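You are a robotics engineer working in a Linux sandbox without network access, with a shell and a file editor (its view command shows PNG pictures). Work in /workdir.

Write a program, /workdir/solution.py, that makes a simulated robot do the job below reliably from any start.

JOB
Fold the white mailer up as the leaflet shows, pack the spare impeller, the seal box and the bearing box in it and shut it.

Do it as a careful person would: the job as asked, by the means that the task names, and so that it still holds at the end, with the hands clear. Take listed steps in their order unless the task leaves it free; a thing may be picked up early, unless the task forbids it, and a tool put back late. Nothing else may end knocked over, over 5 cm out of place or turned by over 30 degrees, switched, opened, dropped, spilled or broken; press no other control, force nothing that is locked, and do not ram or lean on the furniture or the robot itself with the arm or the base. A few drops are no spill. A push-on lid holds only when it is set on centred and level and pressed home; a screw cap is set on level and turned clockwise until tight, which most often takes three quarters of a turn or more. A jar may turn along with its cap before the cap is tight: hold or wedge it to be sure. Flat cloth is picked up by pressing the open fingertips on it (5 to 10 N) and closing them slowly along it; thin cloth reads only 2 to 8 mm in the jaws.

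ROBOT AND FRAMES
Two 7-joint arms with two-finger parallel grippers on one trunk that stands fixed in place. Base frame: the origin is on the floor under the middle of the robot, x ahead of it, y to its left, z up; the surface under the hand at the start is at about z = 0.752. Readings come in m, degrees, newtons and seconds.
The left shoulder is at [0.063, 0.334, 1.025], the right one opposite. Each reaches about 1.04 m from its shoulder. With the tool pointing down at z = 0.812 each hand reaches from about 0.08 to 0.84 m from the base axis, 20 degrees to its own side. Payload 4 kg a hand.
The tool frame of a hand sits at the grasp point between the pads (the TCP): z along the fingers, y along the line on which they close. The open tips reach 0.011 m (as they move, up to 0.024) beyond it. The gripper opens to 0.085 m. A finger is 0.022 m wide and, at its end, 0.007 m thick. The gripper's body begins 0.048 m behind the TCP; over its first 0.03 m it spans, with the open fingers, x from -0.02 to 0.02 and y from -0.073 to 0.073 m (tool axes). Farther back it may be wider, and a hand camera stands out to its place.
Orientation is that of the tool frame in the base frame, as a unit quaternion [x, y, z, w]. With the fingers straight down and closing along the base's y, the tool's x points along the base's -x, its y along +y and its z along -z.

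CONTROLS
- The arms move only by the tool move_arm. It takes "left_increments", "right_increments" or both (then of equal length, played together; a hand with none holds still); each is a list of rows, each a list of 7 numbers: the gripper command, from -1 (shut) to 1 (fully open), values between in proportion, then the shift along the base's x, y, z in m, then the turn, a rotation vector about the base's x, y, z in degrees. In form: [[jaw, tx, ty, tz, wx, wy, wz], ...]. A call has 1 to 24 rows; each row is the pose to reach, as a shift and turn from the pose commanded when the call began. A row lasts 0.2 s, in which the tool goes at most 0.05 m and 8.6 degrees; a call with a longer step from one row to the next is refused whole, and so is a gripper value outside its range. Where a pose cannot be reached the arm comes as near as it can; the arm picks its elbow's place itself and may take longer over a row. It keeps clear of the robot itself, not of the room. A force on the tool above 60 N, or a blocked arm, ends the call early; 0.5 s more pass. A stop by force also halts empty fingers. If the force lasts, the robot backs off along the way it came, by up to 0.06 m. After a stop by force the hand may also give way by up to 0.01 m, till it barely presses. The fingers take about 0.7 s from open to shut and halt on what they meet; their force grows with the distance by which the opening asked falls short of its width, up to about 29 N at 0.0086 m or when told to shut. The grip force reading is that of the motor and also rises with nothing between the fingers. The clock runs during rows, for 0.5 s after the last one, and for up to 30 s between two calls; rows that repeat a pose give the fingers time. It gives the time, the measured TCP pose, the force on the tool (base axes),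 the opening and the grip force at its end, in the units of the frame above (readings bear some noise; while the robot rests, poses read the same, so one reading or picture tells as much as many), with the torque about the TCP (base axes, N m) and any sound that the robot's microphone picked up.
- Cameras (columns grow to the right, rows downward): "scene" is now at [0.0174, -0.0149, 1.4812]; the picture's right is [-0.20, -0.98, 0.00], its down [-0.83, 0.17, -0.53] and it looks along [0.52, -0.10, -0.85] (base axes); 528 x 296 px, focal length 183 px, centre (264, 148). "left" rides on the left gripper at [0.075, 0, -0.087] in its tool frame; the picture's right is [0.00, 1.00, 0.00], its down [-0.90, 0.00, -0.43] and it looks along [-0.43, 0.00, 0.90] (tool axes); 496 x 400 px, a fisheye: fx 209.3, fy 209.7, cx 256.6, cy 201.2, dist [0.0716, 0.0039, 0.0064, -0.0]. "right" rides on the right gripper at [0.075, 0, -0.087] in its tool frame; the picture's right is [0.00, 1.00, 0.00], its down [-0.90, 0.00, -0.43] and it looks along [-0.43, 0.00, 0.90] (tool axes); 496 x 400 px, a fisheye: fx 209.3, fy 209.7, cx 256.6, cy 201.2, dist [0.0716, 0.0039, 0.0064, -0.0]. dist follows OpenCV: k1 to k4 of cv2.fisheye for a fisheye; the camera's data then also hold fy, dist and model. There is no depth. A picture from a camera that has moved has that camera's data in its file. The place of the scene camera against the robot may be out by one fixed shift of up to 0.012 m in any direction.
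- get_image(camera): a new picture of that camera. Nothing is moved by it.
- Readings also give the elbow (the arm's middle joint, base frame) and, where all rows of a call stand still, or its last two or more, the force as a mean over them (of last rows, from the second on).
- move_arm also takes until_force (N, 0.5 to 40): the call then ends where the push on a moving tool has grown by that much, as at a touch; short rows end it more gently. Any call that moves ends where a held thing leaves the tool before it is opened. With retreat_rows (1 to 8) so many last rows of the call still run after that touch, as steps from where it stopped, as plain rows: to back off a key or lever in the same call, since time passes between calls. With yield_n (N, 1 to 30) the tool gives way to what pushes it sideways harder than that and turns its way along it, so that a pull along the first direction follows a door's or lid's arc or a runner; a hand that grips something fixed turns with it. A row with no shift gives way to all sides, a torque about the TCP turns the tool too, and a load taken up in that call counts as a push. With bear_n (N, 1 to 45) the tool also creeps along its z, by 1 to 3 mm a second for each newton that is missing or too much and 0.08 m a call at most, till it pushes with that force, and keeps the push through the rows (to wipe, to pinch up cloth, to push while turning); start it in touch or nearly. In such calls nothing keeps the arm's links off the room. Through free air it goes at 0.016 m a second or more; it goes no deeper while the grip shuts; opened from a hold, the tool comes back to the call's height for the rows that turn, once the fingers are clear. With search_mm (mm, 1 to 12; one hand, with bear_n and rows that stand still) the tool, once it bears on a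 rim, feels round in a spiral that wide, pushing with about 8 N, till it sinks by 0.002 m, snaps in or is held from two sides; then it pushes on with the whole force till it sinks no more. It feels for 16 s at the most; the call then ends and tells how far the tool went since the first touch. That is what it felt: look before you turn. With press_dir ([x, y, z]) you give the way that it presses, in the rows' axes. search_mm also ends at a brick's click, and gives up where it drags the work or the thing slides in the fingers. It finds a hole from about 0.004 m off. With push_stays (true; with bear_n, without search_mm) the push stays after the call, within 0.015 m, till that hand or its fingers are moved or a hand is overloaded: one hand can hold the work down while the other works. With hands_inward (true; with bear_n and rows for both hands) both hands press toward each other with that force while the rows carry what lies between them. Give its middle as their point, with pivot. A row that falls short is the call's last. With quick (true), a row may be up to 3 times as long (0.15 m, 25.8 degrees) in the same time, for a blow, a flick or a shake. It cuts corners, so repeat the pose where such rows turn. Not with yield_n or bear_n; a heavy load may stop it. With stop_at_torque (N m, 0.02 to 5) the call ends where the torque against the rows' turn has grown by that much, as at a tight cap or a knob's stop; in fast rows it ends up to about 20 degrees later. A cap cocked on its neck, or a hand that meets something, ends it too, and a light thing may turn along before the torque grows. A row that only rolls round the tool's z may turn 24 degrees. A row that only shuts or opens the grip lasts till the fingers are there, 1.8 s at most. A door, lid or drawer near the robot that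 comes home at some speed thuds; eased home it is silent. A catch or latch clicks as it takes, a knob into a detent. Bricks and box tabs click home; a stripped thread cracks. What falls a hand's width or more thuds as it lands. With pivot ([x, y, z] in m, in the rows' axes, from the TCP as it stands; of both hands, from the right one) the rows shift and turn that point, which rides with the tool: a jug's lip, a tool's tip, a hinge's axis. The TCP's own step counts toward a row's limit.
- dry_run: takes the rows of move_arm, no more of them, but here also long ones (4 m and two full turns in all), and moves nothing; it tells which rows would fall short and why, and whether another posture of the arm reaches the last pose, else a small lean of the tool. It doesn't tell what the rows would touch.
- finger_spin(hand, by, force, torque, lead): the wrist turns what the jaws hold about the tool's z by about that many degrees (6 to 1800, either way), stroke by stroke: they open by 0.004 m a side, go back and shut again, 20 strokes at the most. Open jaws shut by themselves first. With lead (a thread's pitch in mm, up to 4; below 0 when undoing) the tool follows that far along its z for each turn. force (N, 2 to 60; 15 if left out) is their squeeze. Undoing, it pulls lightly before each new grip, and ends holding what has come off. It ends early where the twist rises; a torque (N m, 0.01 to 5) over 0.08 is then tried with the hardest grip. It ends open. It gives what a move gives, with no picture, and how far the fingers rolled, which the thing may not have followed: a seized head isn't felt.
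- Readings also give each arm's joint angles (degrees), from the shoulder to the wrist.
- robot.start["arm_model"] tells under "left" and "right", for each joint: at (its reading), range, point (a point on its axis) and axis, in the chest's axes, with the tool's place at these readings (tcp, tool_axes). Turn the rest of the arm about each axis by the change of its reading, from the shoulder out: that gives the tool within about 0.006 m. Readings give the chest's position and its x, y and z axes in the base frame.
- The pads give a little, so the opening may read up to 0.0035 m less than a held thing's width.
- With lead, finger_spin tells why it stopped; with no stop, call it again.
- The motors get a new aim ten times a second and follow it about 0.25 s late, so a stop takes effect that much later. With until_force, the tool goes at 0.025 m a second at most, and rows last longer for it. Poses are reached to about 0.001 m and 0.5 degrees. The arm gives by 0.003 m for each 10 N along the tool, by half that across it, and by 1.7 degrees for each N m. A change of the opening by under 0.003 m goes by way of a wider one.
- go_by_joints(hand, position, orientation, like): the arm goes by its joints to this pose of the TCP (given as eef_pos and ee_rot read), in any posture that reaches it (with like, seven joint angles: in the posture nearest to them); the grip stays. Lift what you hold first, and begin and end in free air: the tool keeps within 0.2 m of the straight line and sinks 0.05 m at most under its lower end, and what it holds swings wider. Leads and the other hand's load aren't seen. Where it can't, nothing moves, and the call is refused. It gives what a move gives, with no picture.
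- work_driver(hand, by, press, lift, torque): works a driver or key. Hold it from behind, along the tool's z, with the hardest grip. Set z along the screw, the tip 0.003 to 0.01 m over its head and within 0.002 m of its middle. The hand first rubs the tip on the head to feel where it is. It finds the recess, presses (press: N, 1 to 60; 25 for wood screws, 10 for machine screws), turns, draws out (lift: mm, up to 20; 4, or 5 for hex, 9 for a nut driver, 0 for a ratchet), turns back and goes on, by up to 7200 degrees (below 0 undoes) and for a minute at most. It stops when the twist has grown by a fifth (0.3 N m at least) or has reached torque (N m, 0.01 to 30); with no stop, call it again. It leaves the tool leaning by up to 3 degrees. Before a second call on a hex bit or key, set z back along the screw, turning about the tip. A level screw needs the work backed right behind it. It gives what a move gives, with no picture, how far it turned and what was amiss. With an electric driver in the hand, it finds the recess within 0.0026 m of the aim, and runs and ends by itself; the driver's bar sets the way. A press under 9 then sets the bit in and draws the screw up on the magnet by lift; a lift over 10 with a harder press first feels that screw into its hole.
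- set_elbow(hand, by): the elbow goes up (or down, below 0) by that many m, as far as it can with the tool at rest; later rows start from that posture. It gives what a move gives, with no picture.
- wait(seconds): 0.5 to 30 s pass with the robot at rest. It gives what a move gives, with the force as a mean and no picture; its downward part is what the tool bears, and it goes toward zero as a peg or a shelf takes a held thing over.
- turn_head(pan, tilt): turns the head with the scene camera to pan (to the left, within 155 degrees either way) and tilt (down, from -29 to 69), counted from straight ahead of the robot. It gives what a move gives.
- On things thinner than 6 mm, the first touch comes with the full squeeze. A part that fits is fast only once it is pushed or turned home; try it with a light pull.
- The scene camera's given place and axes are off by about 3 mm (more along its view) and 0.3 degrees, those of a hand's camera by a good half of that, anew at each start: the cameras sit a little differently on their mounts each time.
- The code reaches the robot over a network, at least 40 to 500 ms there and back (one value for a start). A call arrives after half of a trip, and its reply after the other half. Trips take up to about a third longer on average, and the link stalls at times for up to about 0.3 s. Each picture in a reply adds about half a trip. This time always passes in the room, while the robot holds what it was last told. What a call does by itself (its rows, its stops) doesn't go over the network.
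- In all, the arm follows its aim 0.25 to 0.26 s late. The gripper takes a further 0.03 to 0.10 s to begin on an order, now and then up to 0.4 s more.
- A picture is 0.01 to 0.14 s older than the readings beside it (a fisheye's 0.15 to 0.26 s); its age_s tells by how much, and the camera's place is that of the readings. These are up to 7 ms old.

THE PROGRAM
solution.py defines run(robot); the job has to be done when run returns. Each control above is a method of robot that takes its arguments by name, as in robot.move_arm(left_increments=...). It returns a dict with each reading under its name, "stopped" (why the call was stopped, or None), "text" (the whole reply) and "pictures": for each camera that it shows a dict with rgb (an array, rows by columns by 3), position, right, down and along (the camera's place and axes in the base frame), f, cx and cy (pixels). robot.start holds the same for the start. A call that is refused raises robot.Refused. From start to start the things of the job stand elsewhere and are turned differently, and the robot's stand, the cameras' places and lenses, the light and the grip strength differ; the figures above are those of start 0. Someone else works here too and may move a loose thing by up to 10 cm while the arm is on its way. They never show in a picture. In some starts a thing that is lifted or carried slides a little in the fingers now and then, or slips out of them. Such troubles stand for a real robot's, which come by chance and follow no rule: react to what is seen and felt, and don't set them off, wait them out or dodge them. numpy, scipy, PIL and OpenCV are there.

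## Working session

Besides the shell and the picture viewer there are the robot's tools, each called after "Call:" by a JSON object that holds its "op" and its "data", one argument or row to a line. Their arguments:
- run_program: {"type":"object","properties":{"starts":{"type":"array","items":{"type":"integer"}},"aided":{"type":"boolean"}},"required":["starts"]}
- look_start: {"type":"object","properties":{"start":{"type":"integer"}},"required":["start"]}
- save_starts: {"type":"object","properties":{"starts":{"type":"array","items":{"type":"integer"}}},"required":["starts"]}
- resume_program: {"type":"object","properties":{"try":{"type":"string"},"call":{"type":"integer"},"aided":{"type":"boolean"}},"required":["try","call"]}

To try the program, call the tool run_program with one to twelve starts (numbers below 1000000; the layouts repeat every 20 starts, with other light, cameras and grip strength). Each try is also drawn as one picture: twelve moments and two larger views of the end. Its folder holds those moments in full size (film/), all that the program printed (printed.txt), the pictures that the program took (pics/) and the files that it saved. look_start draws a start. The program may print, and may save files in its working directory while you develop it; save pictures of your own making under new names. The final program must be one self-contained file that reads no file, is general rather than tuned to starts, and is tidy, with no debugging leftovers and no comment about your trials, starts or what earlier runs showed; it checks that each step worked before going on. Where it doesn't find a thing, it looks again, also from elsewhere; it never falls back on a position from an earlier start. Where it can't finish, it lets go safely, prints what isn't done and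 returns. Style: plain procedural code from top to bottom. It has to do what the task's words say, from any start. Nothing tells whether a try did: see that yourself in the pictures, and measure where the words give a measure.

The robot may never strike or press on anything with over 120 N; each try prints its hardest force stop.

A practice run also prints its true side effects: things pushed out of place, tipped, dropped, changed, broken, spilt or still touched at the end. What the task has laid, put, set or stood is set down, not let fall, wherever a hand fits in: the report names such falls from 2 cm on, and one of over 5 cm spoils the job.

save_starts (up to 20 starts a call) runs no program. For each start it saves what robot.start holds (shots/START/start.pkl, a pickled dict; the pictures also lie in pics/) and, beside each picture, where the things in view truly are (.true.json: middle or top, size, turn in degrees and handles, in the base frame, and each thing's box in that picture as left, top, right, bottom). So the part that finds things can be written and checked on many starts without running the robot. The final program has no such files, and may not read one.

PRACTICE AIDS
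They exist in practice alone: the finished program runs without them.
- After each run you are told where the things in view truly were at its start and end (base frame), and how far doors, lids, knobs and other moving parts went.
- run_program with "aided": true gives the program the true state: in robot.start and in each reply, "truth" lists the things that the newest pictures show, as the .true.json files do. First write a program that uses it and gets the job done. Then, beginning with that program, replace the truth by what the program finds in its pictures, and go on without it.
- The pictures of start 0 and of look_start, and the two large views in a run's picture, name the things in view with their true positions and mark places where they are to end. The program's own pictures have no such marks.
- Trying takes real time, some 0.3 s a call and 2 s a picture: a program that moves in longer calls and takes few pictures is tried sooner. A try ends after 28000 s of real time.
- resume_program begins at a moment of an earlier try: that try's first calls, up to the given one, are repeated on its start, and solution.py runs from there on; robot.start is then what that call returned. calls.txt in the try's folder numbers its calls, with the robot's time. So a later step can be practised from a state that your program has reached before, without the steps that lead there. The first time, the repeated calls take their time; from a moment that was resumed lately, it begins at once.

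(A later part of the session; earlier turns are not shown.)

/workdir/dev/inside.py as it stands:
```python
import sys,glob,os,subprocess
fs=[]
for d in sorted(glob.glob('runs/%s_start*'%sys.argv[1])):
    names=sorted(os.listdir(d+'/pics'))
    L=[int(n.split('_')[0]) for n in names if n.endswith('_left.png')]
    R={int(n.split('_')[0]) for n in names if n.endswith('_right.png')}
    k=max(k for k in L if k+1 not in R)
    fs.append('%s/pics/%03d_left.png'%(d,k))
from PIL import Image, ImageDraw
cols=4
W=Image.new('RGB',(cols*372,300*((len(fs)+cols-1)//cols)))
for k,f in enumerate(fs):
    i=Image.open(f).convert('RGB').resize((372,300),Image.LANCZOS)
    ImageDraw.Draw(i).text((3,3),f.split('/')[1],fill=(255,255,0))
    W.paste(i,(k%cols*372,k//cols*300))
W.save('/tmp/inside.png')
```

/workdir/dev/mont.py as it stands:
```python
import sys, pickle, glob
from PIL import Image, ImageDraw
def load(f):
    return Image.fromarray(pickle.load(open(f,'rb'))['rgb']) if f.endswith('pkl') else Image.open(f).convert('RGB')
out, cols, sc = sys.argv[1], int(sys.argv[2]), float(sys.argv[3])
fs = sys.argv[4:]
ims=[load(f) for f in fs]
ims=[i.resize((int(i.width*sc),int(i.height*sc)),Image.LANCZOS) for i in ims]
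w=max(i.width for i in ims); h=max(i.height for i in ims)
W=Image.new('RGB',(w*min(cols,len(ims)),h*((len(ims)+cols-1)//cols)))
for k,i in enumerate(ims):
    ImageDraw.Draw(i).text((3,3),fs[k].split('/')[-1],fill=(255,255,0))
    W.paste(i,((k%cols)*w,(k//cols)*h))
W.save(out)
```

Call:
{"op": "run_program", "data": {
  "starts": [150,151,152,153,154,155,156,157,158,159]
}}

```text
start 150: the program ran to its end; ended at 723 s after 368 calls; force stops 0; side effects: none; picture: runs/072_start150/film.png
truly, at the start (base frame, m): white mailer middle [0.38, 0.057, 0.753], turned -81.0 degrees; spare impeller middle [0.453, 0.419, 0.76], turned 121.0 degrees; white mailer inside top [0.384, 0.057, 0.755], turned -81.0 degrees; seal box middle [0.3, -0.147, 0.76], turned -68.0 degrees; bearing box middle [0.473, -0.325, 0.76], turned 37.0 degrees; white mailer left lid wing middle [0.535, 0.193, 0.753], turned to 0.0 degrees (shut 90.0, open 0.0); white mailer left back ear middle [0.448, 0.182, 0.753], turned to 0.0 degrees (shut 90.0, open 0.0); white mailer lid middle [0.554, 0.085, 0.753], turned to -0.0 degrees (shut 90.0, open 0.0); white mailer left outer wall middle [0.359, 0.186, 0.753], turned to -0.0 degrees (shut 90.0, open 0.0); white mailer left wall top middle [0.352, 0.226, 0.753], turned to 0.0 degrees (shut 90.0, open 0.0); white mailer back wall middle [0.468, 0.071, 0.753], turned to -0.0 degrees (shut 90.0, open 0.0); white mailer left inner wall middle [0.346, 0.266, 0.753], turned to 0.0 degrees (shut 90.0, open 0.0); white mailer tuck flap middle [0.637, 0.099, 0.753], turned to -0.0 degrees (shut 90.0, open 0.0); white mailer right inner wall middle [0.414, -0.152, 0.753], turned to 0.0 degrees (shut 90.0, open 0.0); white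 mailer left front ear middle [0.276, 0.154, 0.753], turned to -0.0 degrees (shut 90.0, open 0.0); white mailer right wall top middle [0.408, -0.113, 0.753], turned to 0.0 degrees (shut 90.0, open 0.0)
truly, at the end (base frame, m): white mailer right wall top middle [0.392, -0.087, 0.828], turned to 92.5 degrees (shut 90.0, open 0.0); white mailer left wall top middle [0.393, 0.093, 0.828], turned to 93.8 degrees (shut 90.0, open 0.0); white mailer right outer wall middle [0.392, -0.091, 0.791], turned to 89.6 degrees (shut 90.0, open 0.0); white mailer left outer wall middle [0.393, 0.096, 0.791], turned to 89.7 degrees (shut 90.0, open 0.0); white mailer right lid wing middle [0.394, -0.079, 0.799], turned to 89.8 degrees (shut 90.0, open 0.0); white mailer right inner wall middle [0.392, -0.084, 0.792], turned to 86.9 degrees (shut 90.0, open 0.0); white mailer left inner wall middle [0.393, 0.089, 0.791], turned to 85.6 degrees (shut 90.0, open 0.0); white mailer lid middle [0.392, 0.003, 0.826], turned to 91.6 degrees (shut 90.0, open 0.0); white mailer back wall middle [0.443, 0.003, 0.791], turned to 91.0 degrees (shut 90.0, open 0.0); white mailer tuck flap middle [0.343, 0.003, 0.79], turned to 88.0 degrees (shut 90.0, open 0.0); white mailer front wall middle [0.34, 0.003, 0.791], turned to 89.3 degrees (shut 90.0, open 0.0); leaflet middle [0.805, 0.032, 0.885], turned -89.0 degrees
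truly, parts that move: white mailer left lid wing turns from 90 (shut) to 0 (open) degrees: 0 at the start, 0 to 158.8 on the way, 90.1 at the end; white mailer left back ear turns from 90 (shut) to 0 (open) degrees: 0 at the start, -27.8 to 154 on the way, 89.5 at the end; white mailer lid turns from 90 (shut) to 0 (open) degrees: -0 at the start, -32.3 to 91.6 on the way, 91.6 at the end; white mailer left outer wall turns from 90 (shut) to 0 (open) degrees: -0 at the start, -0.1 to 90.4 on the way, 89.7 at the end; white mailer left wall top turns from 90 (shut) to 0 (open) degrees: 0 at the start, 0 to 95 on the way, 93.8 at the end; white mailer back wall turns from 90 (shut) to 0 (open) degrees: -0 at the start, -0 to 148 on the way, 91 at the end; white mailer left inner wall turns from 90 (shut) to 0 (open) degrees: 0 at the start, 0 to 101 on the way, 85.6 at the end; white mailer tuck flap turns from 90 (shut) to 0 (open) degrees: -0 at the start, -1.4 to 112.2 on the way, 88 at the end
trying again, because the seal box has moved
the mailer is folded, packed and shut

start 151: the program ran to its end; ended at 817 s after 375 calls; force stops 0; side effects: none; picture: runs/072_start151/film.png
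truly, at the start (base frame, m): white mailer middle [0.48, 0.092, 0.753], turned -85.0 degrees; spare impeller middle [0.386, 0.295, 0.76], turned 116.0 degrees; white mailer inside top [0.484, 0.093, 0.755], turned -85.0 degrees; seal box middle [0.481, -0.277, 0.76], turned -112.0 degrees; bearing box middle [0.672, -0.181, 0.76], turned 63.0 degrees; white mailer left back ear middle [0.559, 0.212, 0.753], turned to 0.0 degrees (shut 90.0, open 0.0); white mailer left outer wall middle [0.47, 0.223, 0.753], turned to -0.0 degrees (shut 90.0, open 0.0); white mailer left wall top middle [0.467, 0.264, 0.753], turned to 0.0 degrees (shut 90.0, open 0.0); white mailer back wall middle [0.569, 0.099, 0.753], turned to -0.0 degrees (shut 90.0, open 0.0); white mailer left front ear middle [0.384, 0.198, 0.753], turned to -0.0 degrees (shut 90.0, open 0.0); white mailer left inner wall middle [0.464, 0.303, 0.753], turned to 0.0 degrees (shut 90.0, open 0.0); white mailer left lid wing middle [0.647, 0.215, 0.753], turned to 0.0 degrees (shut 90.0, open 0.0); white mailer front wall middle [0.392, 0.085, 0.753], turned to -0.0 degrees (shut 90.0, open 0.0); white mailer lid middle [0.656, 0.106, 0.753], turned to -0.0 degrees (shut 90.0, open 0.0); white mailer right inner wall middle [0.497, -0.119, 0.753], turned to 0.0 degrees (shut 90.0, open 0.0); white mailer right back ear middle [0.577, -0.013, 0.753], turned to 0.0 degrees (shut 90.0, open 0.0)
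truly, at the end (base frame, m): white mailer right wall top middle [0.427, -0.091, 0.828], turned to 90.9 degrees (shut 90.0, open 0.0); white mailer left wall top middle [0.426, 0.09, 0.828], turned to 91.9 degrees (shut 90.0, open 0.0); white mailer right outer wall middle [0.427, -0.094, 0.791], turned to 89.6 degrees (shut 90.0, open 0.0); white mailer left outer wall middle [0.426, 0.093, 0.791], turned to 89.6 degrees (shut 90.0, open 0.0); white mailer right lid wing middle [0.43, -0.082, 0.799], turned to 90.7 degrees (shut 90.0, open 0.0); white mailer right inner wall middle [0.427, -0.087, 0.792], turned to 88.5 degrees (shut 90.0, open 0.0); white mailer left inner wall middle [0.426, 0.086, 0.792], turned to 87.5 degrees (shut 90.0, open 0.0); white mailer lid middle [0.427, -0.001, 0.826], turned to 91.6 degrees (shut 90.0, open 0.0); white mailer back wall middle [0.477, 0.0, 0.791], turned to 91.0 degrees (shut 90.0, open 0.0); white mailer tuck flap middle [0.378, -0.001, 0.79], turned to 88.0 degrees (shut 90.0, open 0.0); white mailer front wall middle [0.375, -0.001, 0.791], turned to 89.3 degrees (shut 90.0, open 0.0)
truly, parts that move: white mailer left back ear turns from 90 (shut) to 0 (open) degrees: 0 at the start, -26.5 to 155.7 on the way, 89.5 at the end; white mailer left outer wall turns from 90 (shut) to 0 (open) degrees: -0 at the start, -0.1 to 90.4 on the way, 89.6 at the end; white mailer left wall top turns from 90 (shut) to 0 (open) degrees: 0 at the start, 0 to 93.4 on the way, 91.9 at the end; white mailer back wall turns from 90 (shut) to 0 (open) degrees: -0 at the start, -0 to 147.3 on the way, 91 at the end; white mailer left front ear turns from 90 (shut) to 0 (open) degrees: -0 at the start, -27.9 to 156.2 on the way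, 89.5 at the end; white mailer left inner wall turns from 90 (shut) to 0 (open) degrees: 0 at the start, 0 to 110.4 on the way, 87.5 at the end; white mailer left lid wing turns from 90 (shut) to 0 (open) degrees: 0 at the start, 0 to 161.7 on the way, 92.7 at the end; white mailer front wall turns from 90 (shut) to 0 (open) degrees: -0 at the start, -2 to 146.6 on the way, 89.3 at the end
the mailer is folded, packed and shut

start 152: the program ran to its end; ended at 674 s after 346 calls; force stops 0; side effects: none; picture: runs/072_start152/film.png
truly, at the start (base frame, m): white mailer middle [0.571, -0.079, 0.753], turned -115.0 degrees; spare impeller middle [0.501, 0.196, 0.76], turned -3.0 degrees; white mailer inside top [0.575, -0.08, 0.755], turned -115.0 degrees; seal box middle [0.603, -0.322, 0.76], turned -113.0 degrees; bearing box middle [0.692, -0.365, 0.76], turned -114.0 degrees; white mailer right inner wall middle [0.482, -0.271, 0.753], turned to 0.0 degrees (shut 90.0, open 0.0); white mailer right wall top middle [0.499, -0.234, 0.753], turned to 0.0 degrees (shut 90.0, open 0.0); white mailer front wall middle [0.49, -0.041, 0.753], turned to -0.0 degrees (shut 90.0, open 0.0); white mailer right outer wall middle [0.516, -0.197, 0.753], turned to -0.0 degrees (shut 90.0, open 0.0); white mailer left front ear middle [0.539, 0.061, 0.753], turned to -0.0 degrees (shut 90.0, open 0.0); white mailer right front ear middle [0.444, -0.144, 0.753], turned to -0.0 degrees (shut 90.0, open 0.0); white mailer right back ear middle [0.603, -0.218, 0.753], turned to 0.0 degrees (shut 90.0, open 0.0); white mailer left outer wall middle [0.626, 0.04, 0.753], turned to -0.0 degrees (shut 90.0, open 0.0); white mailer right lid wing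 middle [0.684, -0.252, 0.753], turned to 0.0 degrees (shut 90.0, open 0.0); white mailer left wall top middle [0.643, 0.077, 0.753], turned to 0.0 degrees (shut 90.0, open 0.0); white mailer back wall middle [0.652, -0.116, 0.753], turned to -0.0 degrees (shut 90.0, open 0.0)
truly, at the end (base frame, m): white mailer left wall top middle [0.538, 0.092, 0.829], turned to 89.5 degrees (shut 90.0, open 0.0); white mailer right wall top middle [0.525, -0.088, 0.829], turned to 88.7 degrees (shut 90.0, open 0.0); white mailer right outer wall middle [0.525, -0.091, 0.791], turned to 89.6 degrees (shut 90.0, open 0.0); white mailer left outer wall middle [0.538, 0.096, 0.791], turned to 89.6 degrees (shut 90.0, open 0.0); white mailer right lid wing middle [0.529, -0.079, 0.799], turned to 91.2 degrees (shut 90.0, open 0.0); white mailer right inner wall middle [0.526, -0.084, 0.792], turned to 90.7 degrees (shut 90.0, open 0.0); white mailer left inner wall middle [0.538, 0.089, 0.792], turned to 90.0 degrees (shut 90.0, open 0.0); white mailer lid middle [0.532, 0.002, 0.826], turned to 91.6 degrees (shut 90.0, open 0.0); white mailer back wall middle [0.582, -0.001, 0.791], turned to 91.0 degrees (shut 90.0, open 0.0); white mailer tuck flap middle [0.483, 0.006, 0.79], turned to 88.0 degrees (shut 90.0, open 0.0); white mailer front wall middle [0.48, 0.006, 0.791], turned to 89.3 degrees (shut 90.0, open 0.0)
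truly, parts that move: white mailer right inner wall turns from 90 (shut) to 0 (open) degrees: 0 at the start, 0 to 110.1 on the way, 90.7 at the end; white mailer right wall top turns from 90 (shut) to 0 (open) degrees: 0 at the start, 0 to 90.7 on the way, 88.7 at the end; white mailer front wall turns from 90 (shut) to 0 (open) degrees: -0 at the start, -1.7 to 145.7 on the way, 89.3 at the end; white mailer right outer wall turns from 90 (shut) to 0 (open) degrees: -0 at the start, -0 to 90.4 on the way, 89.6 at the end; white mailer left front ear turns from 90 (shut) to 0 (open) degrees: -0 at the start, -25.3 to 157.9 on the way, 89.5 at the end; white mailer right front ear turns from 90 (shut) to 0 (open) degrees: -0 at the start, -25.3 to 157.2 on the way, 89.5 at the end; white mailer right back ear turns from 90 (shut) to 0 (open) degrees: 0 at the start, -24.8 to 156.8 on the way, 89.5 at the end; white mailer left outer wall turns from 90 (shut) to 0 (open) degrees: -0 at the start, -0.1 to 90.3 on the way, 89.6 at the end
the mailer is folded, packed and shut

start 153: the program ran to its end; ended at 657 s after 377 calls; force stops 0; side effects: none; picture: runs/072_start153/film.png
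truly, at the start (base frame, m): white mailer middle [0.544, -0.063, 0.753], turned -83.0 degrees; spare impeller middle [0.63, 0.398, 0.76], turned -8.0 degrees; white mailer inside top [0.548, -0.063, 0.755], turned -83.0 degrees; seal box middle [0.749, -0.305, 0.76], turned -163.0 degrees; bearing box middle [0.477, -0.266, 0.76], turned -71.0 degrees; white mailer left front ear middle [0.443, 0.038, 0.753], turned to -0.0 degrees (shut 90.0, open 0.0); white mailer left wall top middle [0.523, 0.107, 0.753], turned to 0.0 degrees (shut 90.0, open 0.0); white mailer left inner wall middle [0.518, 0.147, 0.753], turned to 0.0 degrees (shut 90.0, open 0.0); white mailer left outer wall middle [0.528, 0.067, 0.753], turned to -0.0 degrees (shut 90.0, open 0.0); white mailer left back ear middle [0.617, 0.059, 0.753], turned to 0.0 degrees (shut 90.0, open 0.0); white mailer front wall middle [0.456, -0.074, 0.753], turned to -0.0 degrees (shut 90.0, open 0.0); white mailer right front ear middle [0.471, -0.186, 0.753], turned to -0.0 degrees (shut 90.0, open 0.0); white mailer right inner wall middle [0.57, -0.274, 0.753], turned to 0.0 degrees (shut 90.0, open 0.0); white mailer right wall top middle [0.565, -0.234, 0.753], turned to 0.0 degrees (shut 90.0, open 0.0); white mailer right outer wall middle [0.56, -0.193, 0.753], turned to -0.0 degrees (shut 90.0, open 0.0); white mailer back wall middle [0.632, -0.053, 0.753], turned to -0.0 degrees (shut 90.0, open 0.0)
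truly, at the end (base frame, m): white mailer middle [0.528, -0.001, 0.753], turned -89.0 degrees; white mailer right wall top middle [0.529, -0.091, 0.829], turned to 88.4 degrees (shut 90.0, open 0.0); white mailer left wall top middle [0.526, 0.089, 0.829], turned to 89.3 degrees (shut 90.0, open 0.0); white mailer right outer wall middle [0.53, -0.094, 0.791], turned to 89.6 degrees (shut 90.0, open 0.0); white mailer left outer wall middle [0.526, 0.093, 0.791], turned to 89.6 degrees (shut 90.0, open 0.0); white mailer right lid wing middle [0.532, -0.083, 0.799], turned to 89.8 degrees (shut 90.0, open 0.0); white mailer right inner wall middle [0.529, -0.087, 0.792], turned to 91.1 degrees (shut 90.0, open 0.0); white mailer left inner wall middle [0.526, 0.085, 0.792], turned to 90.2 degrees (shut 90.0, open 0.0); white mailer lid middle [0.528, -0.001, 0.826], turned to 91.6 degrees (shut 90.0, open 0.0); white mailer back wall middle [0.579, 0.0, 0.791], turned to 91.0 degrees (shut 90.0, open 0.0); white mailer tuck flap middle [0.479, -0.002, 0.79], turned to 88.0 degrees (shut 90.0, open 0.0); white mailer front wall middle [0.476, -0.002, 0.791], turned to 89.3 degrees (shut 90.0, open 0.0)
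truly, parts that move: white mailer left front ear turns from 90 (shut) to 0 (open) degrees: -0 at the start, -26.5 to 156.7 on the way, 89.5 at the end; white mailer left wall top turns from 90 (shut) to 0 (open) degrees: 0 at the start, 0 to 90.3 on the way, 89.3 at the end; white mailer left inner wall turns from 90 (shut) to 0 (open) degrees: 0 at the start, 0 to 110.4 on the way, 90.2 at the end; white mailer left outer wall turns from 90 (shut) to 0 (open) degrees: -0 at the start, -0.1 to 90.4 on the way, 89.6 at the end; white mailer left back ear turns from 90 (shut) to 0 (open) degrees: 0 at the start, -25 to 156.7 on the way, 89.5 at the end; white mailer front wall turns from 90 (shut) to 0 (open) degrees: -0 at the start, -3.7 to 146.2 on the way, 89.3 at the end; white mailer right front ear turns from 90 (shut) to 0 (open) degrees: -0 at the start, -26.5 to 156.7 on the way, 89.5 at the end; white mailer right inner wall turns from 90 (shut) to 0 (open) degrees: 0 at the start, 0 to 109.7 on the way, 91.1 at the end
looking again, because stopped in row 15 (right hand): the held thing left the tool; the commanded pose is now the measured one
the mailer is folded, packed and shut

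start 154: the program ran to its end; ended at 634 s after 332 calls; force stops 0; side effects: none; picture: runs/072_start154/film.png
truly, at the start (base frame, m): white mailer middle [0.436, -0.028, 0.753], turned -81.0 degrees; spare impeller middle [0.352, 0.368, 0.76], turned 37.0 degrees; white mailer inside top [0.44, -0.027, 0.755], turned -81.0 degrees; seal box middle [0.596, -0.29, 0.76], turned -121.0 degrees; bearing box middle [0.35, -0.283, 0.76], turned 121.0 degrees; white mailer left inner wall middle [0.403, 0.181, 0.753], turned to 0.0 degrees (shut 90.0, open 0.0); white mailer left back ear middle [0.505, 0.097, 0.753], turned to 0.0 degrees (shut 90.0, open 0.0); white mailer left wall top middle [0.409, 0.142, 0.753], turned to 0.0 degrees (shut 90.0, open 0.0); white mailer left lid wing middle [0.592, 0.108, 0.753], turned to 0.0 degrees (shut 90.0, open 0.0); white mailer left outer wall middle [0.416, 0.102, 0.753], turned to -0.0 degrees (shut 90.0, open 0.0); white mailer right inner wall middle [0.469, -0.237, 0.753], turned to 0.0 degrees (shut 90.0, open 0.0); white mailer left front ear middle [0.332, 0.07, 0.753], turned to -0.0 degrees (shut 90.0, open 0.0); white mailer back wall middle [0.524, -0.014, 0.753], turned to -0.0 degrees (shut 90.0, open 0.0); white mailer right wall top middle [0.463, -0.197, 0.753], turned to 0.0 degrees (shut 90.0, open 0.0); white mailer lid middle [0.611, 0.0, 0.753], turned to -0.0 degrees (shut 90.0, open 0.0); white mailer right outer wall middle [0.457, -0.157, 0.753], turned to -0.0 degrees (shut 90.0, open 0.0)
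truly, at the end (base frame, m): white mailer left wall top middle [0.437, 0.086, 0.829], turned to 90.1 degrees (shut 90.0, open 0.0); white mailer right wall top middle [0.438, -0.094, 0.829], turned to 89.0 degrees (shut 90.0, open 0.0); white mailer left outer wall middle [0.437, 0.09, 0.791], turned to 89.6 degrees (shut 90.0, open 0.0); white mailer right outer wall middle [0.438, -0.098, 0.791], turned to 89.6 degrees (shut 90.0, open 0.0); white mailer right lid wing middle [0.441, -0.086, 0.799], turned to 89.7 degrees (shut 90.0, open 0.0); white mailer left inner wall middle [0.437, 0.082, 0.792], turned to 89.3 degrees (shut 90.0, open 0.0); white mailer right inner wall middle [0.438, -0.09, 0.792], turned to 90.5 degrees (shut 90.0, open 0.0); white mailer lid middle [0.438, -0.004, 0.826], turned to 91.6 degrees (shut 90.0, open 0.0); white mailer back wall middle [0.489, -0.004, 0.791], turned to 91.0 degrees (shut 90.0, open 0.0); white mailer front wall middle [0.386, -0.004, 0.791], turned to 89.3 degrees (shut 90.0, open 0.0); leaflet middle [0.861, 0.022, 0.885], turned -88.0 degrees
truly, parts that move: white mailer left inner wall turns from 90 (shut) to 0 (open) degrees: 0 at the start, 0 to 111.2 on the way, 89.3 at the end; white mailer left back ear turns from 90 (shut) to 0 (open) degrees: 0 at the start, -25.5 to 154.3 on the way, 89.5 at the end; white mailer left wall top turns from 90 (shut) to 0 (open) degrees: 0 at the start, 0 to 91.2 on the way, 90.1 at the end; white mailer left lid wing turns from 90 (shut) to 0 (open) degrees: 0 at the start, 0 to 159.3 on the way, 90.1 at the end; white mailer left outer wall turns from 90 (shut) to 0 (open) degrees: -0 at the start, -0.1 to 90.4 on the way, 89.6 at the end; white mailer right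 inner wall turns from 90 (shut) to 0 (open) degrees: 0 at the start, 0 to 111.3 on the way, 90.5 at the end; white mailer left front ear turns from 90 (shut) to 0 (open) degrees: -0 at the start, -28.9 to 160 on the way, 89.5 at the end; white mailer back wall turns from 90 (shut) to 0 (open) degrees: -0 at the start, -0 to 147 on the way, 91 at the end
the mailer is folded, packed and shut

start 155: the program ran to its end; ended at 632 s after 363 calls; force stops 0; side effects: none; picture: runs/072_start155/film.png
truly, at the start (base frame, m): white mailer middle [0.465, 0.067, 0.753], turned -59.0 degrees; spare impeller middle [0.418, 0.339, 0.76], turned -18.0 degrees; white mailer inside top [0.468, 0.069, 0.755], turned -59.0 degrees; seal box middle [0.494, -0.325, 0.76], turned 54.0 degrees; bearing box middle [0.435, -0.219, 0.76], turned -146.0 degrees; white mailer right inner wall middle [0.574, -0.114, 0.753], turned to 0.0 degrees (shut 90.0, open 0.0); white mailer right wall top middle [0.554, -0.08, 0.753], turned to 0.0 degrees (shut 90.0, open 0.0); white mailer right front ear middle [0.448, -0.074, 0.753], turned to -0.0 degrees (shut 90.0, open 0.0); white mailer right outer wall middle [0.532, -0.045, 0.753], turned to -0.0 degrees (shut 90.0, open 0.0); white mailer left outer wall middle [0.397, 0.179, 0.753], turned to -0.0 degrees (shut 90.0, open 0.0); white mailer left back ear middle [0.481, 0.209, 0.753], turned to 0.0 degrees (shut 90.0, open 0.0); white mailer left wall top middle [0.376, 0.214, 0.753], turned to 0.0 degrees (shut 90.0, open 0.0); white mailer left front ear middle [0.331, 0.119, 0.753], turned to -0.0 degrees (shut 90.0, open 0.0); white mailer back wall middle [0.541, 0.113, 0.753], turned to -0.0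 degrees (shut 90.0, open 0.0); white mailer left inner wall middle [0.355, 0.249, 0.753], turned to 0.0 degrees (shut 90.0, open 0.0); white mailer front wall middle [0.389, 0.021, 0.753], turned to -0.0 degrees (shut 90.0, open 0.0)
truly, at the end (base frame, m): white mailer left wall top middle [0.433, 0.094, 0.828], turned to 91.9 degrees (shut 90.0, open 0.0); white mailer right wall top middle [0.441, -0.086, 0.828], turned to 91.6 degrees (shut 90.0, open 0.0); white mailer left outer wall middle [0.433, 0.097, 0.791], turned to 89.6 degrees (shut 90.0, open 0.0); white mailer right outer wall middle [0.441, -0.09, 0.791], turned to 89.6 degrees (shut 90.0, open 0.0); white mailer right lid wing middle [0.444, -0.079, 0.799], turned to 89.2 degrees (shut 90.0, open 0.0); white mailer left inner wall middle [0.433, 0.09, 0.792], turned to 87.5 degrees (shut 90.0, open 0.0); white mailer right inner wall middle [0.441, -0.083, 0.792], turned to 87.8 degrees (shut 90.0, open 0.0); white mailer lid middle [0.437, 0.004, 0.826], turned to 91.6 degrees (shut 90.0, open 0.0); white mailer back wall middle [0.488, 0.006, 0.791], turned to 91.0 degrees (shut 90.0, open 0.0); white mailer tuck flap middle [0.388, 0.001, 0.79], turned to 88.0 degrees (shut 90.0, open 0.0); white mailer front wall middle [0.385, 0.001, 0.791], turned to 89.3 degrees (shut 90.0, open 0.0)
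truly, parts that move: white mailer right inner wall turns from 90 (shut) to 0 (open) degrees: 0 at the start, 0 to 101.9 on the way, 87.8 at the end; white mailer right wall top turns from 90 (shut) to 0 (open) degrees: 0 at the start, 0 to 93.1 on the way, 91.6 at the end; white mailer right front ear turns from 90 (shut) to 0 (open) degrees: -0 at the start, -27.9 to 157 on the way, 89.5 at the end; white mailer right outer wall turns from 90 (shut) to 0 (open) degrees: -0 at the start, -0 to 90.4 on the way, 89.6 at the end; white mailer left outer wall turns from 90 (shut) to 0 (open) degrees: -0 at the start, -0.1 to 90.3 on the way, 89.6 at the end; white mailer left back ear turns from 90 (shut) to 0 (open) degrees: 0 at the start, -27.8 to 156.3 on the way, 89.5 at the end; white mailer left wall top turns from 90 (shut) to 0 (open) degrees: 0 at the start, 0 to 93.2 on the way, 91.9 at the end; white mailer left front ear turns from 90 (shut) to 0 (open) degrees: -0 at the start, -27.9 to 154.8 on the way, 89.5 at the end
the mailer is folded, packed and shut

start 156: the program ran to its end; ended at 716 s after 351 calls; force stops 0; side effects: none; picture: runs/072_start156/film.png
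truly, at the start (base frame, m): white mailer middle [0.38, -0.139, 0.753], turned -89.0 degrees; spare impeller middle [0.522, 0.282, 0.76], turned -109.0 degrees; white mailer inside top [0.384, -0.139, 0.755], turned -89.0 degrees; seal box middle [0.483, -0.567, 0.76], turned 126.0 degrees; bearing box middle [0.51, -0.374, 0.76], turned 4.0 degrees; white mailer left back ear middle [0.465, -0.025, 0.753], turned to 0.0 degrees (shut 90.0, open 0.0); white mailer left wall top middle [0.377, 0.033, 0.753], turned to 0.0 degrees (shut 90.0, open 0.0); white mailer left outer wall middle [0.378, -0.008, 0.753], turned to -0.0 degrees (shut 90.0, open 0.0); white mailer left inner wall middle [0.376, 0.072, 0.753], turned to 0.0 degrees (shut 90.0, open 0.0); white mailer left lid wing middle [0.553, -0.026, 0.753], turned to 0.0 degrees (shut 90.0, open 0.0); white mailer back wall middle [0.47, -0.137, 0.753], turned to -0.0 degrees (shut 90.0, open 0.0); white mailer left front ear middle [0.29, -0.028, 0.753], turned to -0.0 degrees (shut 90.0, open 0.0); white mailer lid middle [0.557, -0.135, 0.753], turned to -0.0 degrees (shut 90.0, open 0.0); white mailer front wall middle [0.292, -0.141, 0.753], turned to -0.0 degrees (shut 90.0, open 0.0); white mailer tuck flap middle [0.641, -0.134, 0.753], turned to -0.0 degrees (shut 90.0, open 0.0); white mailer right inner wall middle [0.385, -0.351, 0.753], turned to 0.0 degrees (shut 90.0, open 0.0)
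truly, at the end (base frame, m): white mailer middle [0.448, -0.001, 0.753], turned -92.0 degrees; white mailer left wall top middle [0.452, 0.089, 0.828], turned to 90.8 degrees (shut 90.0, open 0.0); white mailer right wall top middle [0.444, -0.091, 0.829], turned to 89.8 degrees (shut 90.0, open 0.0); white mailer left outer wall middle [0.452, 0.093, 0.791], turned to 89.6 degrees (shut 90.0, open 0.0); white mailer right outer wall middle [0.444, -0.094, 0.791], turned to 89.6 degrees (shut 90.0, open 0.0); white mailer right lid wing middle [0.447, -0.083, 0.799], turned to 90.2 degrees (shut 90.0, open 0.0); white mailer left inner wall middle [0.452, 0.086, 0.792], turned to 88.7 degrees (shut 90.0, open 0.0); white mailer right inner wall middle [0.444, -0.087, 0.792], turned to 89.6 degrees (shut 90.0, open 0.0); white mailer lid middle [0.448, -0.001, 0.826], turned to 91.6 degrees (shut 90.0, open 0.0); white mailer back wall middle [0.499, -0.003, 0.791], turned to 91.0 degrees (shut 90.0, open 0.0); white mailer tuck flap middle [0.399, 0.001, 0.79], turned to 88.0 degrees (shut 90.0, open 0.0); white mailer front wall middle [0.396, 0.001, 0.791], turned to 89.3 degrees (shut 90.0, open 0.0); leaflet middle [0.849, -0.115, 0.885], turned -90.0 degrees
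truly, parts that move: white mailer left back ear turns from 90 (shut) to 0 (open) degrees: 0 at the start, -27.8 to 156.3 on the way, 89.5 at the end; white mailer left wall top turns from 90 (shut) to 0 (open) degrees: 0 at the start, 0 to 92.4 on the way, 90.8 at the end; white mailer left outer wall turns from 90 (shut) to 0 (open) degrees: -0 at the start, -0.1 to 90.3 on the way, 89.6 at the end; white mailer left inner wall turns from 90 (shut) to 0 (open) degrees: 0 at the start, 0 to 114.2 on the way, 88.7 at the end; white mailer left lid wing turns from 90 (shut) to 0 (open) degrees: 0 at the start, 0 to 160.4 on the way, 91.2 at the end; white mailer back wall turns from 90 (shut) to 0 (open) degrees: -0 at the start, -0 to 148 on the way, 91 at the end; white mailer left front ear turns from 90 (shut) to 0 (open) degrees: -0 at the start, -27.9 to 155.7 on the way, 89.5 at the end; white mailer lid turns from 90 (shut) to 0 (open) degrees: -0 at the start, -30.7 to 91.6 on the way, 91.6 at the end
the mailer is folded, packed and shut

start 157: the program ran to its end; ended at 730 s after 394 calls; force stops 0; side effects: none; picture: runs/072_start157/film.png
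truly, at the start (base frame, m): white mailer middle [0.559, -0.032, 0.753], turned -120.0 degrees; spare impeller middle [0.512, 0.337, 0.76], turned -50.0 degrees; white mailer inside top [0.563, -0.034, 0.755], turned -120.0 degrees; seal box middle [0.563, -0.266, 0.76], turned -25.0 degrees; bearing box middle [0.612, -0.338, 0.76], turned 88.0 degrees; white mailer left front ear middle [0.539, 0.109, 0.753], turned to -0.0 degrees (shut 90.0, open 0.0); white mailer right inner wall middle [0.455, -0.216, 0.753], turned to 0.0 degrees (shut 90.0, open 0.0); white mailer right wall top middle [0.475, -0.182, 0.753], turned to 0.0 degrees (shut 90.0, open 0.0); white mailer left wall top middle [0.644, 0.117, 0.753], turned to 0.0 degrees (shut 90.0, open 0.0); white mailer right outer wall middle [0.495, -0.146, 0.753], turned to -0.0 degrees (shut 90.0, open 0.0); white mailer left outer wall middle [0.624, 0.082, 0.753], turned to -0.0 degrees (shut 90.0, open 0.0); white mailer left inner wall middle [0.664, 0.152, 0.753], turned to 0.0 degrees (shut 90.0, open 0.0); white mailer right back ear middle [0.58, -0.174, 0.753], turned to 0.0 degrees (shut 90.0, open 0.0); white mailer front wall middle [0.482, 0.011, 0.753], turned to -0.0 degrees (shut 90.0, open 0.0); white mailer right front ear middle [0.428, -0.087, 0.753], turned to -0.0 degrees (shut 90.0, open 0.0); white mailer right lid wing middle [0.658, -0.214, 0.753], turned to 0.0 degrees (shut 90.0, open 0.0)
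truly, at the end (base frame, m): white mailer middle [0.529, 0.002, 0.753], turned -93.0 degrees; white mailer right wall top middle [0.524, -0.088, 0.829], turned to 90.2 degrees (shut 90.0, open 0.0); white mailer left wall top middle [0.533, 0.092, 0.828], turned to 90.7 degrees (shut 90.0, open 0.0); white mailer right outer wall middle [0.524, -0.091, 0.791], turned to 89.6 degrees (shut 90.0, open 0.0); white mailer right lid wing middle [0.527, -0.08, 0.799], turned to 89.3 degrees (shut 90.0, open 0.0); white mailer left outer wall middle [0.533, 0.096, 0.791], turned to 89.6 degrees (shut 90.0, open 0.0); white mailer right inner wall middle [0.524, -0.084, 0.792], turned to 89.3 degrees (shut 90.0, open 0.0); white mailer left inner wall middle [0.533, 0.089, 0.792], turned to 88.8 degrees (shut 90.0, open 0.0); white mailer lid middle [0.529, 0.002, 0.826], turned to 91.6 degrees (shut 90.0, open 0.0); white mailer back wall middle [0.579, 0.0, 0.791], turned to 91.0 degrees (shut 90.0, open 0.0); white mailer tuck flap middle [0.48, 0.005, 0.79], turned to 88.0 degrees (shut 90.0, open 0.0); white mailer front wall middle [0.477, 0.005, 0.791], turned to 89.3 degrees (shut 90.0, open 0.0); leaflet middle [1.008, 0.059, 0.885], turned -94.0 degrees
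truly, parts that move: white mailer left front ear turns from 90 (shut) to 0 (open) degrees: -0 at the start, -27.9 to 156.1 on the way, 89.5 at the end; white mailer right inner wall turns from 90 (shut) to 0 (open) degrees: 0 at the start, 0 to 102.1 on the way, 89.3 at the end; white mailer right wall top turns from 90 (shut) to 0 (open) degrees: 0 at the start, 0 to 93.3 on the way, 90.2 at the end; white mailer left wall top turns from 90 (shut) to 0 (open) degrees: 0 at the start, 0 to 92.7 on the way, 90.7 at the end; white mailer right outer wall turns from 90 (shut) to 0 (open) degrees: -0 at the start, -0 to 90.4 on the way, 89.6 at the end; white mailer left outer wall turns from 90 (shut) to 0 (open) degrees: -0 at the start, -0.1 to 90.3 on the way, 89.6 at the end; white mailer left inner wall turns from 90 (shut) to 0 (open) degrees: 0 at the start, 0 to 110.9 on the way, 88.8 at the end; white mailer right back ear turns from 90 (shut) to 0 (open) degrees: 0 at the start, -26.7 to 157.2 on the way, 89.5 at the end
looking again, because the spare impeller is not in the middle of the fingers
the mailer is folded, packed and shut

start 158: the program ran to its end; ended at 919 s after 432 calls; force stops 0; side effects: none; picture: runs/072_start158/film.png
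truly, at the start (base frame, m): white mailer middle [0.478, -0.096, 0.753], turned -60.0 degrees; spare impeller middle [0.404, 0.302, 0.76], turned 168.0 degrees; white mailer inside top [0.482, -0.094, 0.755], turned -60.0 degrees; seal box middle [0.456, -0.386, 0.76], turned 143.0 degrees; bearing box middle [0.37, -0.273, 0.76], turned 36.0 degrees; white mailer right front ear middle [0.458, -0.238, 0.753], turned to -0.0 degrees (shut 90.0, open 0.0); white mailer right wall top middle [0.563, -0.245, 0.753], turned to 0.0 degrees (shut 90.0, open 0.0); white mailer left back ear middle [0.498, 0.045, 0.753], turned to 0.0 degrees (shut 90.0, open 0.0); white mailer right outer wall middle [0.543, -0.21, 0.753], turned to -0.0 degrees (shut 90.0, open 0.0); white mailer right inner wall middle [0.583, -0.28, 0.753], turned to 0.0 degrees (shut 90.0, open 0.0); white mailer left wall top middle [0.393, 0.053, 0.753], turned to 0.0 degrees (shut 90.0, open 0.0); white mailer left outer wall middle [0.413, 0.018, 0.753], turned to -0.0 degrees (shut 90.0, open 0.0); white mailer left inner wall middle [0.373, 0.088, 0.753], turned to 0.0 degrees (shut 90.0, open 0.0); white mailer front wall middle [0.401, -0.14, 0.753], turned to -0.0 degrees (shut 90.0, open 0.0); white mailer left lid wing middle [0.576, 0.086, 0.753], turned to 0.0 degrees (shut 90.0, open 0.0); white mailer left front ear middle [0.346, -0.042, 0.753], turned to -0.0 degrees (shut 90.0, open 0.0)
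truly, at the end (base frame, m): white mailer left wall top middle [0.429, 0.09, 0.829], turned to 88.9 degrees (shut 90.0, open 0.0); white mailer right wall top middle [0.437, -0.09, 0.829], turned to 88.2 degrees (shut 90.0, open 0.0); white mailer left outer wall middle [0.429, 0.093, 0.791], turned to 89.6 degrees (shut 90.0, open 0.0); white mailer right outer wall middle [0.437, -0.094, 0.791], turned to 89.6 degrees (shut 90.0, open 0.0); white mailer right lid wing middle [0.439, -0.082, 0.799], turned to 90.7 degrees (shut 90.0, open 0.0); white mailer left inner wall middle [0.43, 0.086, 0.792], turned to 90.5 degrees (shut 90.0, open 0.0); white mailer right inner wall middle [0.437, -0.086, 0.792], turned to 91.3 degrees (shut 90.0, open 0.0); white mailer lid middle [0.434, 0.0, 0.826], turned to 91.6 degrees (shut 90.0, open 0.0); white mailer back wall middle [0.484, 0.002, 0.791], turned to 91.0 degrees (shut 90.0, open 0.0); white mailer front wall middle [0.381, -0.002, 0.791], turned to 89.3 degrees (shut 90.0, open 0.0)
truly, parts that move: white mailer right front ear turns from 90 (shut) to 0 (open) degrees: -0 at the start, -27.9 to 157.2 on the way, 89.5 at the end; white mailer right wall top turns from 90 (shut) to 0 (open) degrees: 0 at the start, 0 to 89.3 on the way, 88.2 at the end; white mailer left back ear turns from 90 (shut) to 0 (open) degrees: 0 at the start, -25.9 to 153.7 on the way, 89.5 at the end; white mailer right outer wall turns from 90 (shut) to 0 (open) degrees: -0 at the start, -0 to 90.4 on the way, 89.6 at the end; white mailer right inner wall turns from 90 (shut) to 0 (open) degrees: 0 at the start, 0 to 103.9 on the way, 91.3 at the end; white mailer left wall top turns from 90 (shut) to 0 (open) degrees: 0 at the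 start, 0 to 90.1 on the way, 88.9 at the end; white mailer left outer wall turns from 90 (shut) to 0 (open) degrees: -0 at the start, -0.1 to 90.3 on the way, 89.6 at the end; white mailer left inner wall turns from 90 (shut) to 0 (open) degrees: 0 at the start, 0 to 109.6 on the way, 90.5 at the end
looking again, because stopped in row 9 (left hand): the held thing left the tool; the commanded pose is now the measured one
the mailer is folded, packed and shut

start 159: the program ran to its end; ended at 756 s after 435 calls; force stops 0; side effects: none; picture: runs/072_start159/film.png
truly, at the start (base frame, m): white mailer middle [0.544, 0.091, 0.753], turned -72.0 degrees; spare impeller middle [0.502, 0.395, 0.76], turned -73.0 degrees; white mailer inside top [0.548, 0.092, 0.755], turned -72.0 degrees; seal box middle [0.477, -0.303, 0.76], turned 53.0 degrees; bearing box middle [0.504, -0.16, 0.76], turned -177.0 degrees; white mailer left wall top middle [0.493, 0.255, 0.753], turned to 0.0 degrees (shut 90.0, open 0.0); white mailer left inner wall middle [0.481, 0.293, 0.753], turned to 0.0 degrees (shut 90.0, open 0.0); white mailer left outer wall middle [0.505, 0.216, 0.753], turned to -0.0 degrees (shut 90.0, open 0.0); white mailer left front ear middle [0.427, 0.172, 0.753], turned to -0.0 degrees (shut 90.0, open 0.0); white mailer left back ear middle [0.594, 0.225, 0.753], turned to 0.0 degrees (shut 90.0, open 0.0); white mailer right inner wall middle [0.608, -0.111, 0.753], turned to 0.0 degrees (shut 90.0, open 0.0); white mailer right wall top middle [0.596, -0.073, 0.753], turned to 0.0 degrees (shut 90.0, open 0.0); white mailer right front ear middle [0.495, -0.043, 0.753], turned to -0.0 degrees (shut 90.0, open 0.0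); white mailer front wall middle [0.46, 0.065, 0.753], turned to -0.0 degrees (shut 90.0, open 0.0); white mailer left lid wing middle [0.678, 0.249, 0.753], turned to 0.0 degrees (shut 90.0, open 0.0); white mailer right outer wall middle [0.584, -0.034, 0.753], turned to -0.0 degrees (shut 90.0, open 0.0)
truly, at the end (base frame, m): white mailer left wall top middle [0.481, 0.098, 0.829], turned to 88.9 degrees (shut 90.0, open 0.0); white mailer right wall top middle [0.486, -0.082, 0.829], turned to 87.9 degrees (shut 90.0, open 0.0); white mailer left outer wall middle [0.48, 0.101, 0.791], turned to 89.6 degrees (shut 90.0, open 0.0); white mailer right outer wall middle [0.486, -0.086, 0.791], turned to 89.6 degrees (shut 90.0, open 0.0); white mailer right lid wing middle [0.488, -0.074, 0.799], turned to 89.3 degrees (shut 90.0, open 0.0); white mailer left inner wall middle [0.481, 0.094, 0.792], turned to 90.5 degrees (shut 90.0, open 0.0); white mailer right inner wall middle [0.486, -0.078, 0.792], turned to 91.6 degrees (shut 90.0, open 0.0); white mailer lid middle [0.484, 0.008, 0.826], turned to 91.6 degrees (shut 90.0, open 0.0); white mailer back wall middle [0.534, 0.009, 0.791], turned to 91.0 degrees (shut 90.0, open 0.0); white mailer tuck flap middle [0.434, 0.006, 0.79], turned to 88.0 degrees (shut 90.0, open 0.0); white mailer front wall middle [0.431, 0.006, 0.791], turned to 89.3 degrees (shut 90.0, open 0.0)
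truly, parts that move: white mailer left wall top turns from 90 (shut) to 0 (open) degrees: 0 at the start, 0 to 89.8 on the way, 88.9 at the end; white mailer left inner wall turns from 90 (shut) to 0 (open) degrees: 0 at the start, 0 to 110.9 on the way, 90.5 at the end; white mailer left outer wall turns from 90 (shut) to 0 (open) degrees: -0 at the start, -0.1 to 90.3 on the way, 89.6 at the end; white mailer left front ear turns from 90 (shut) to 0 (open) degrees: -0 at the start, -27.9 to 158.9 on the way, 89.5 at the end; white mailer left back ear turns from 90 (shut) to 0 (open) degrees: 0 at the start, -24.3 to 155.7 on the way, 89.5 at the end; white mailer right inner wall turns from 90 (shut) to 0 (open) degrees: 0 at the start, -0.2 to 107.2 on the way, 91.6 at the end; white mailer right wall top turns from 90 (shut) to 0 (open) degrees: 0 at the start, -0.2 to 89.3 on the way, 87.9 at the end; white mailer right front ear turns from 90 (shut) to 0 (open) degrees: -0 at the start, -27.9 to 161.7 on the way, 89.5 at the end
the mailer is folded, packed and shut
```

```bash
cd /workdir && python3 dev/inside.py 072 && python3 dev/mont.py /tmp/ends.png 4 0.75 $(for d in runs/072_*; do ls $d/film/11_*; done)
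```

```text
(no output)
```

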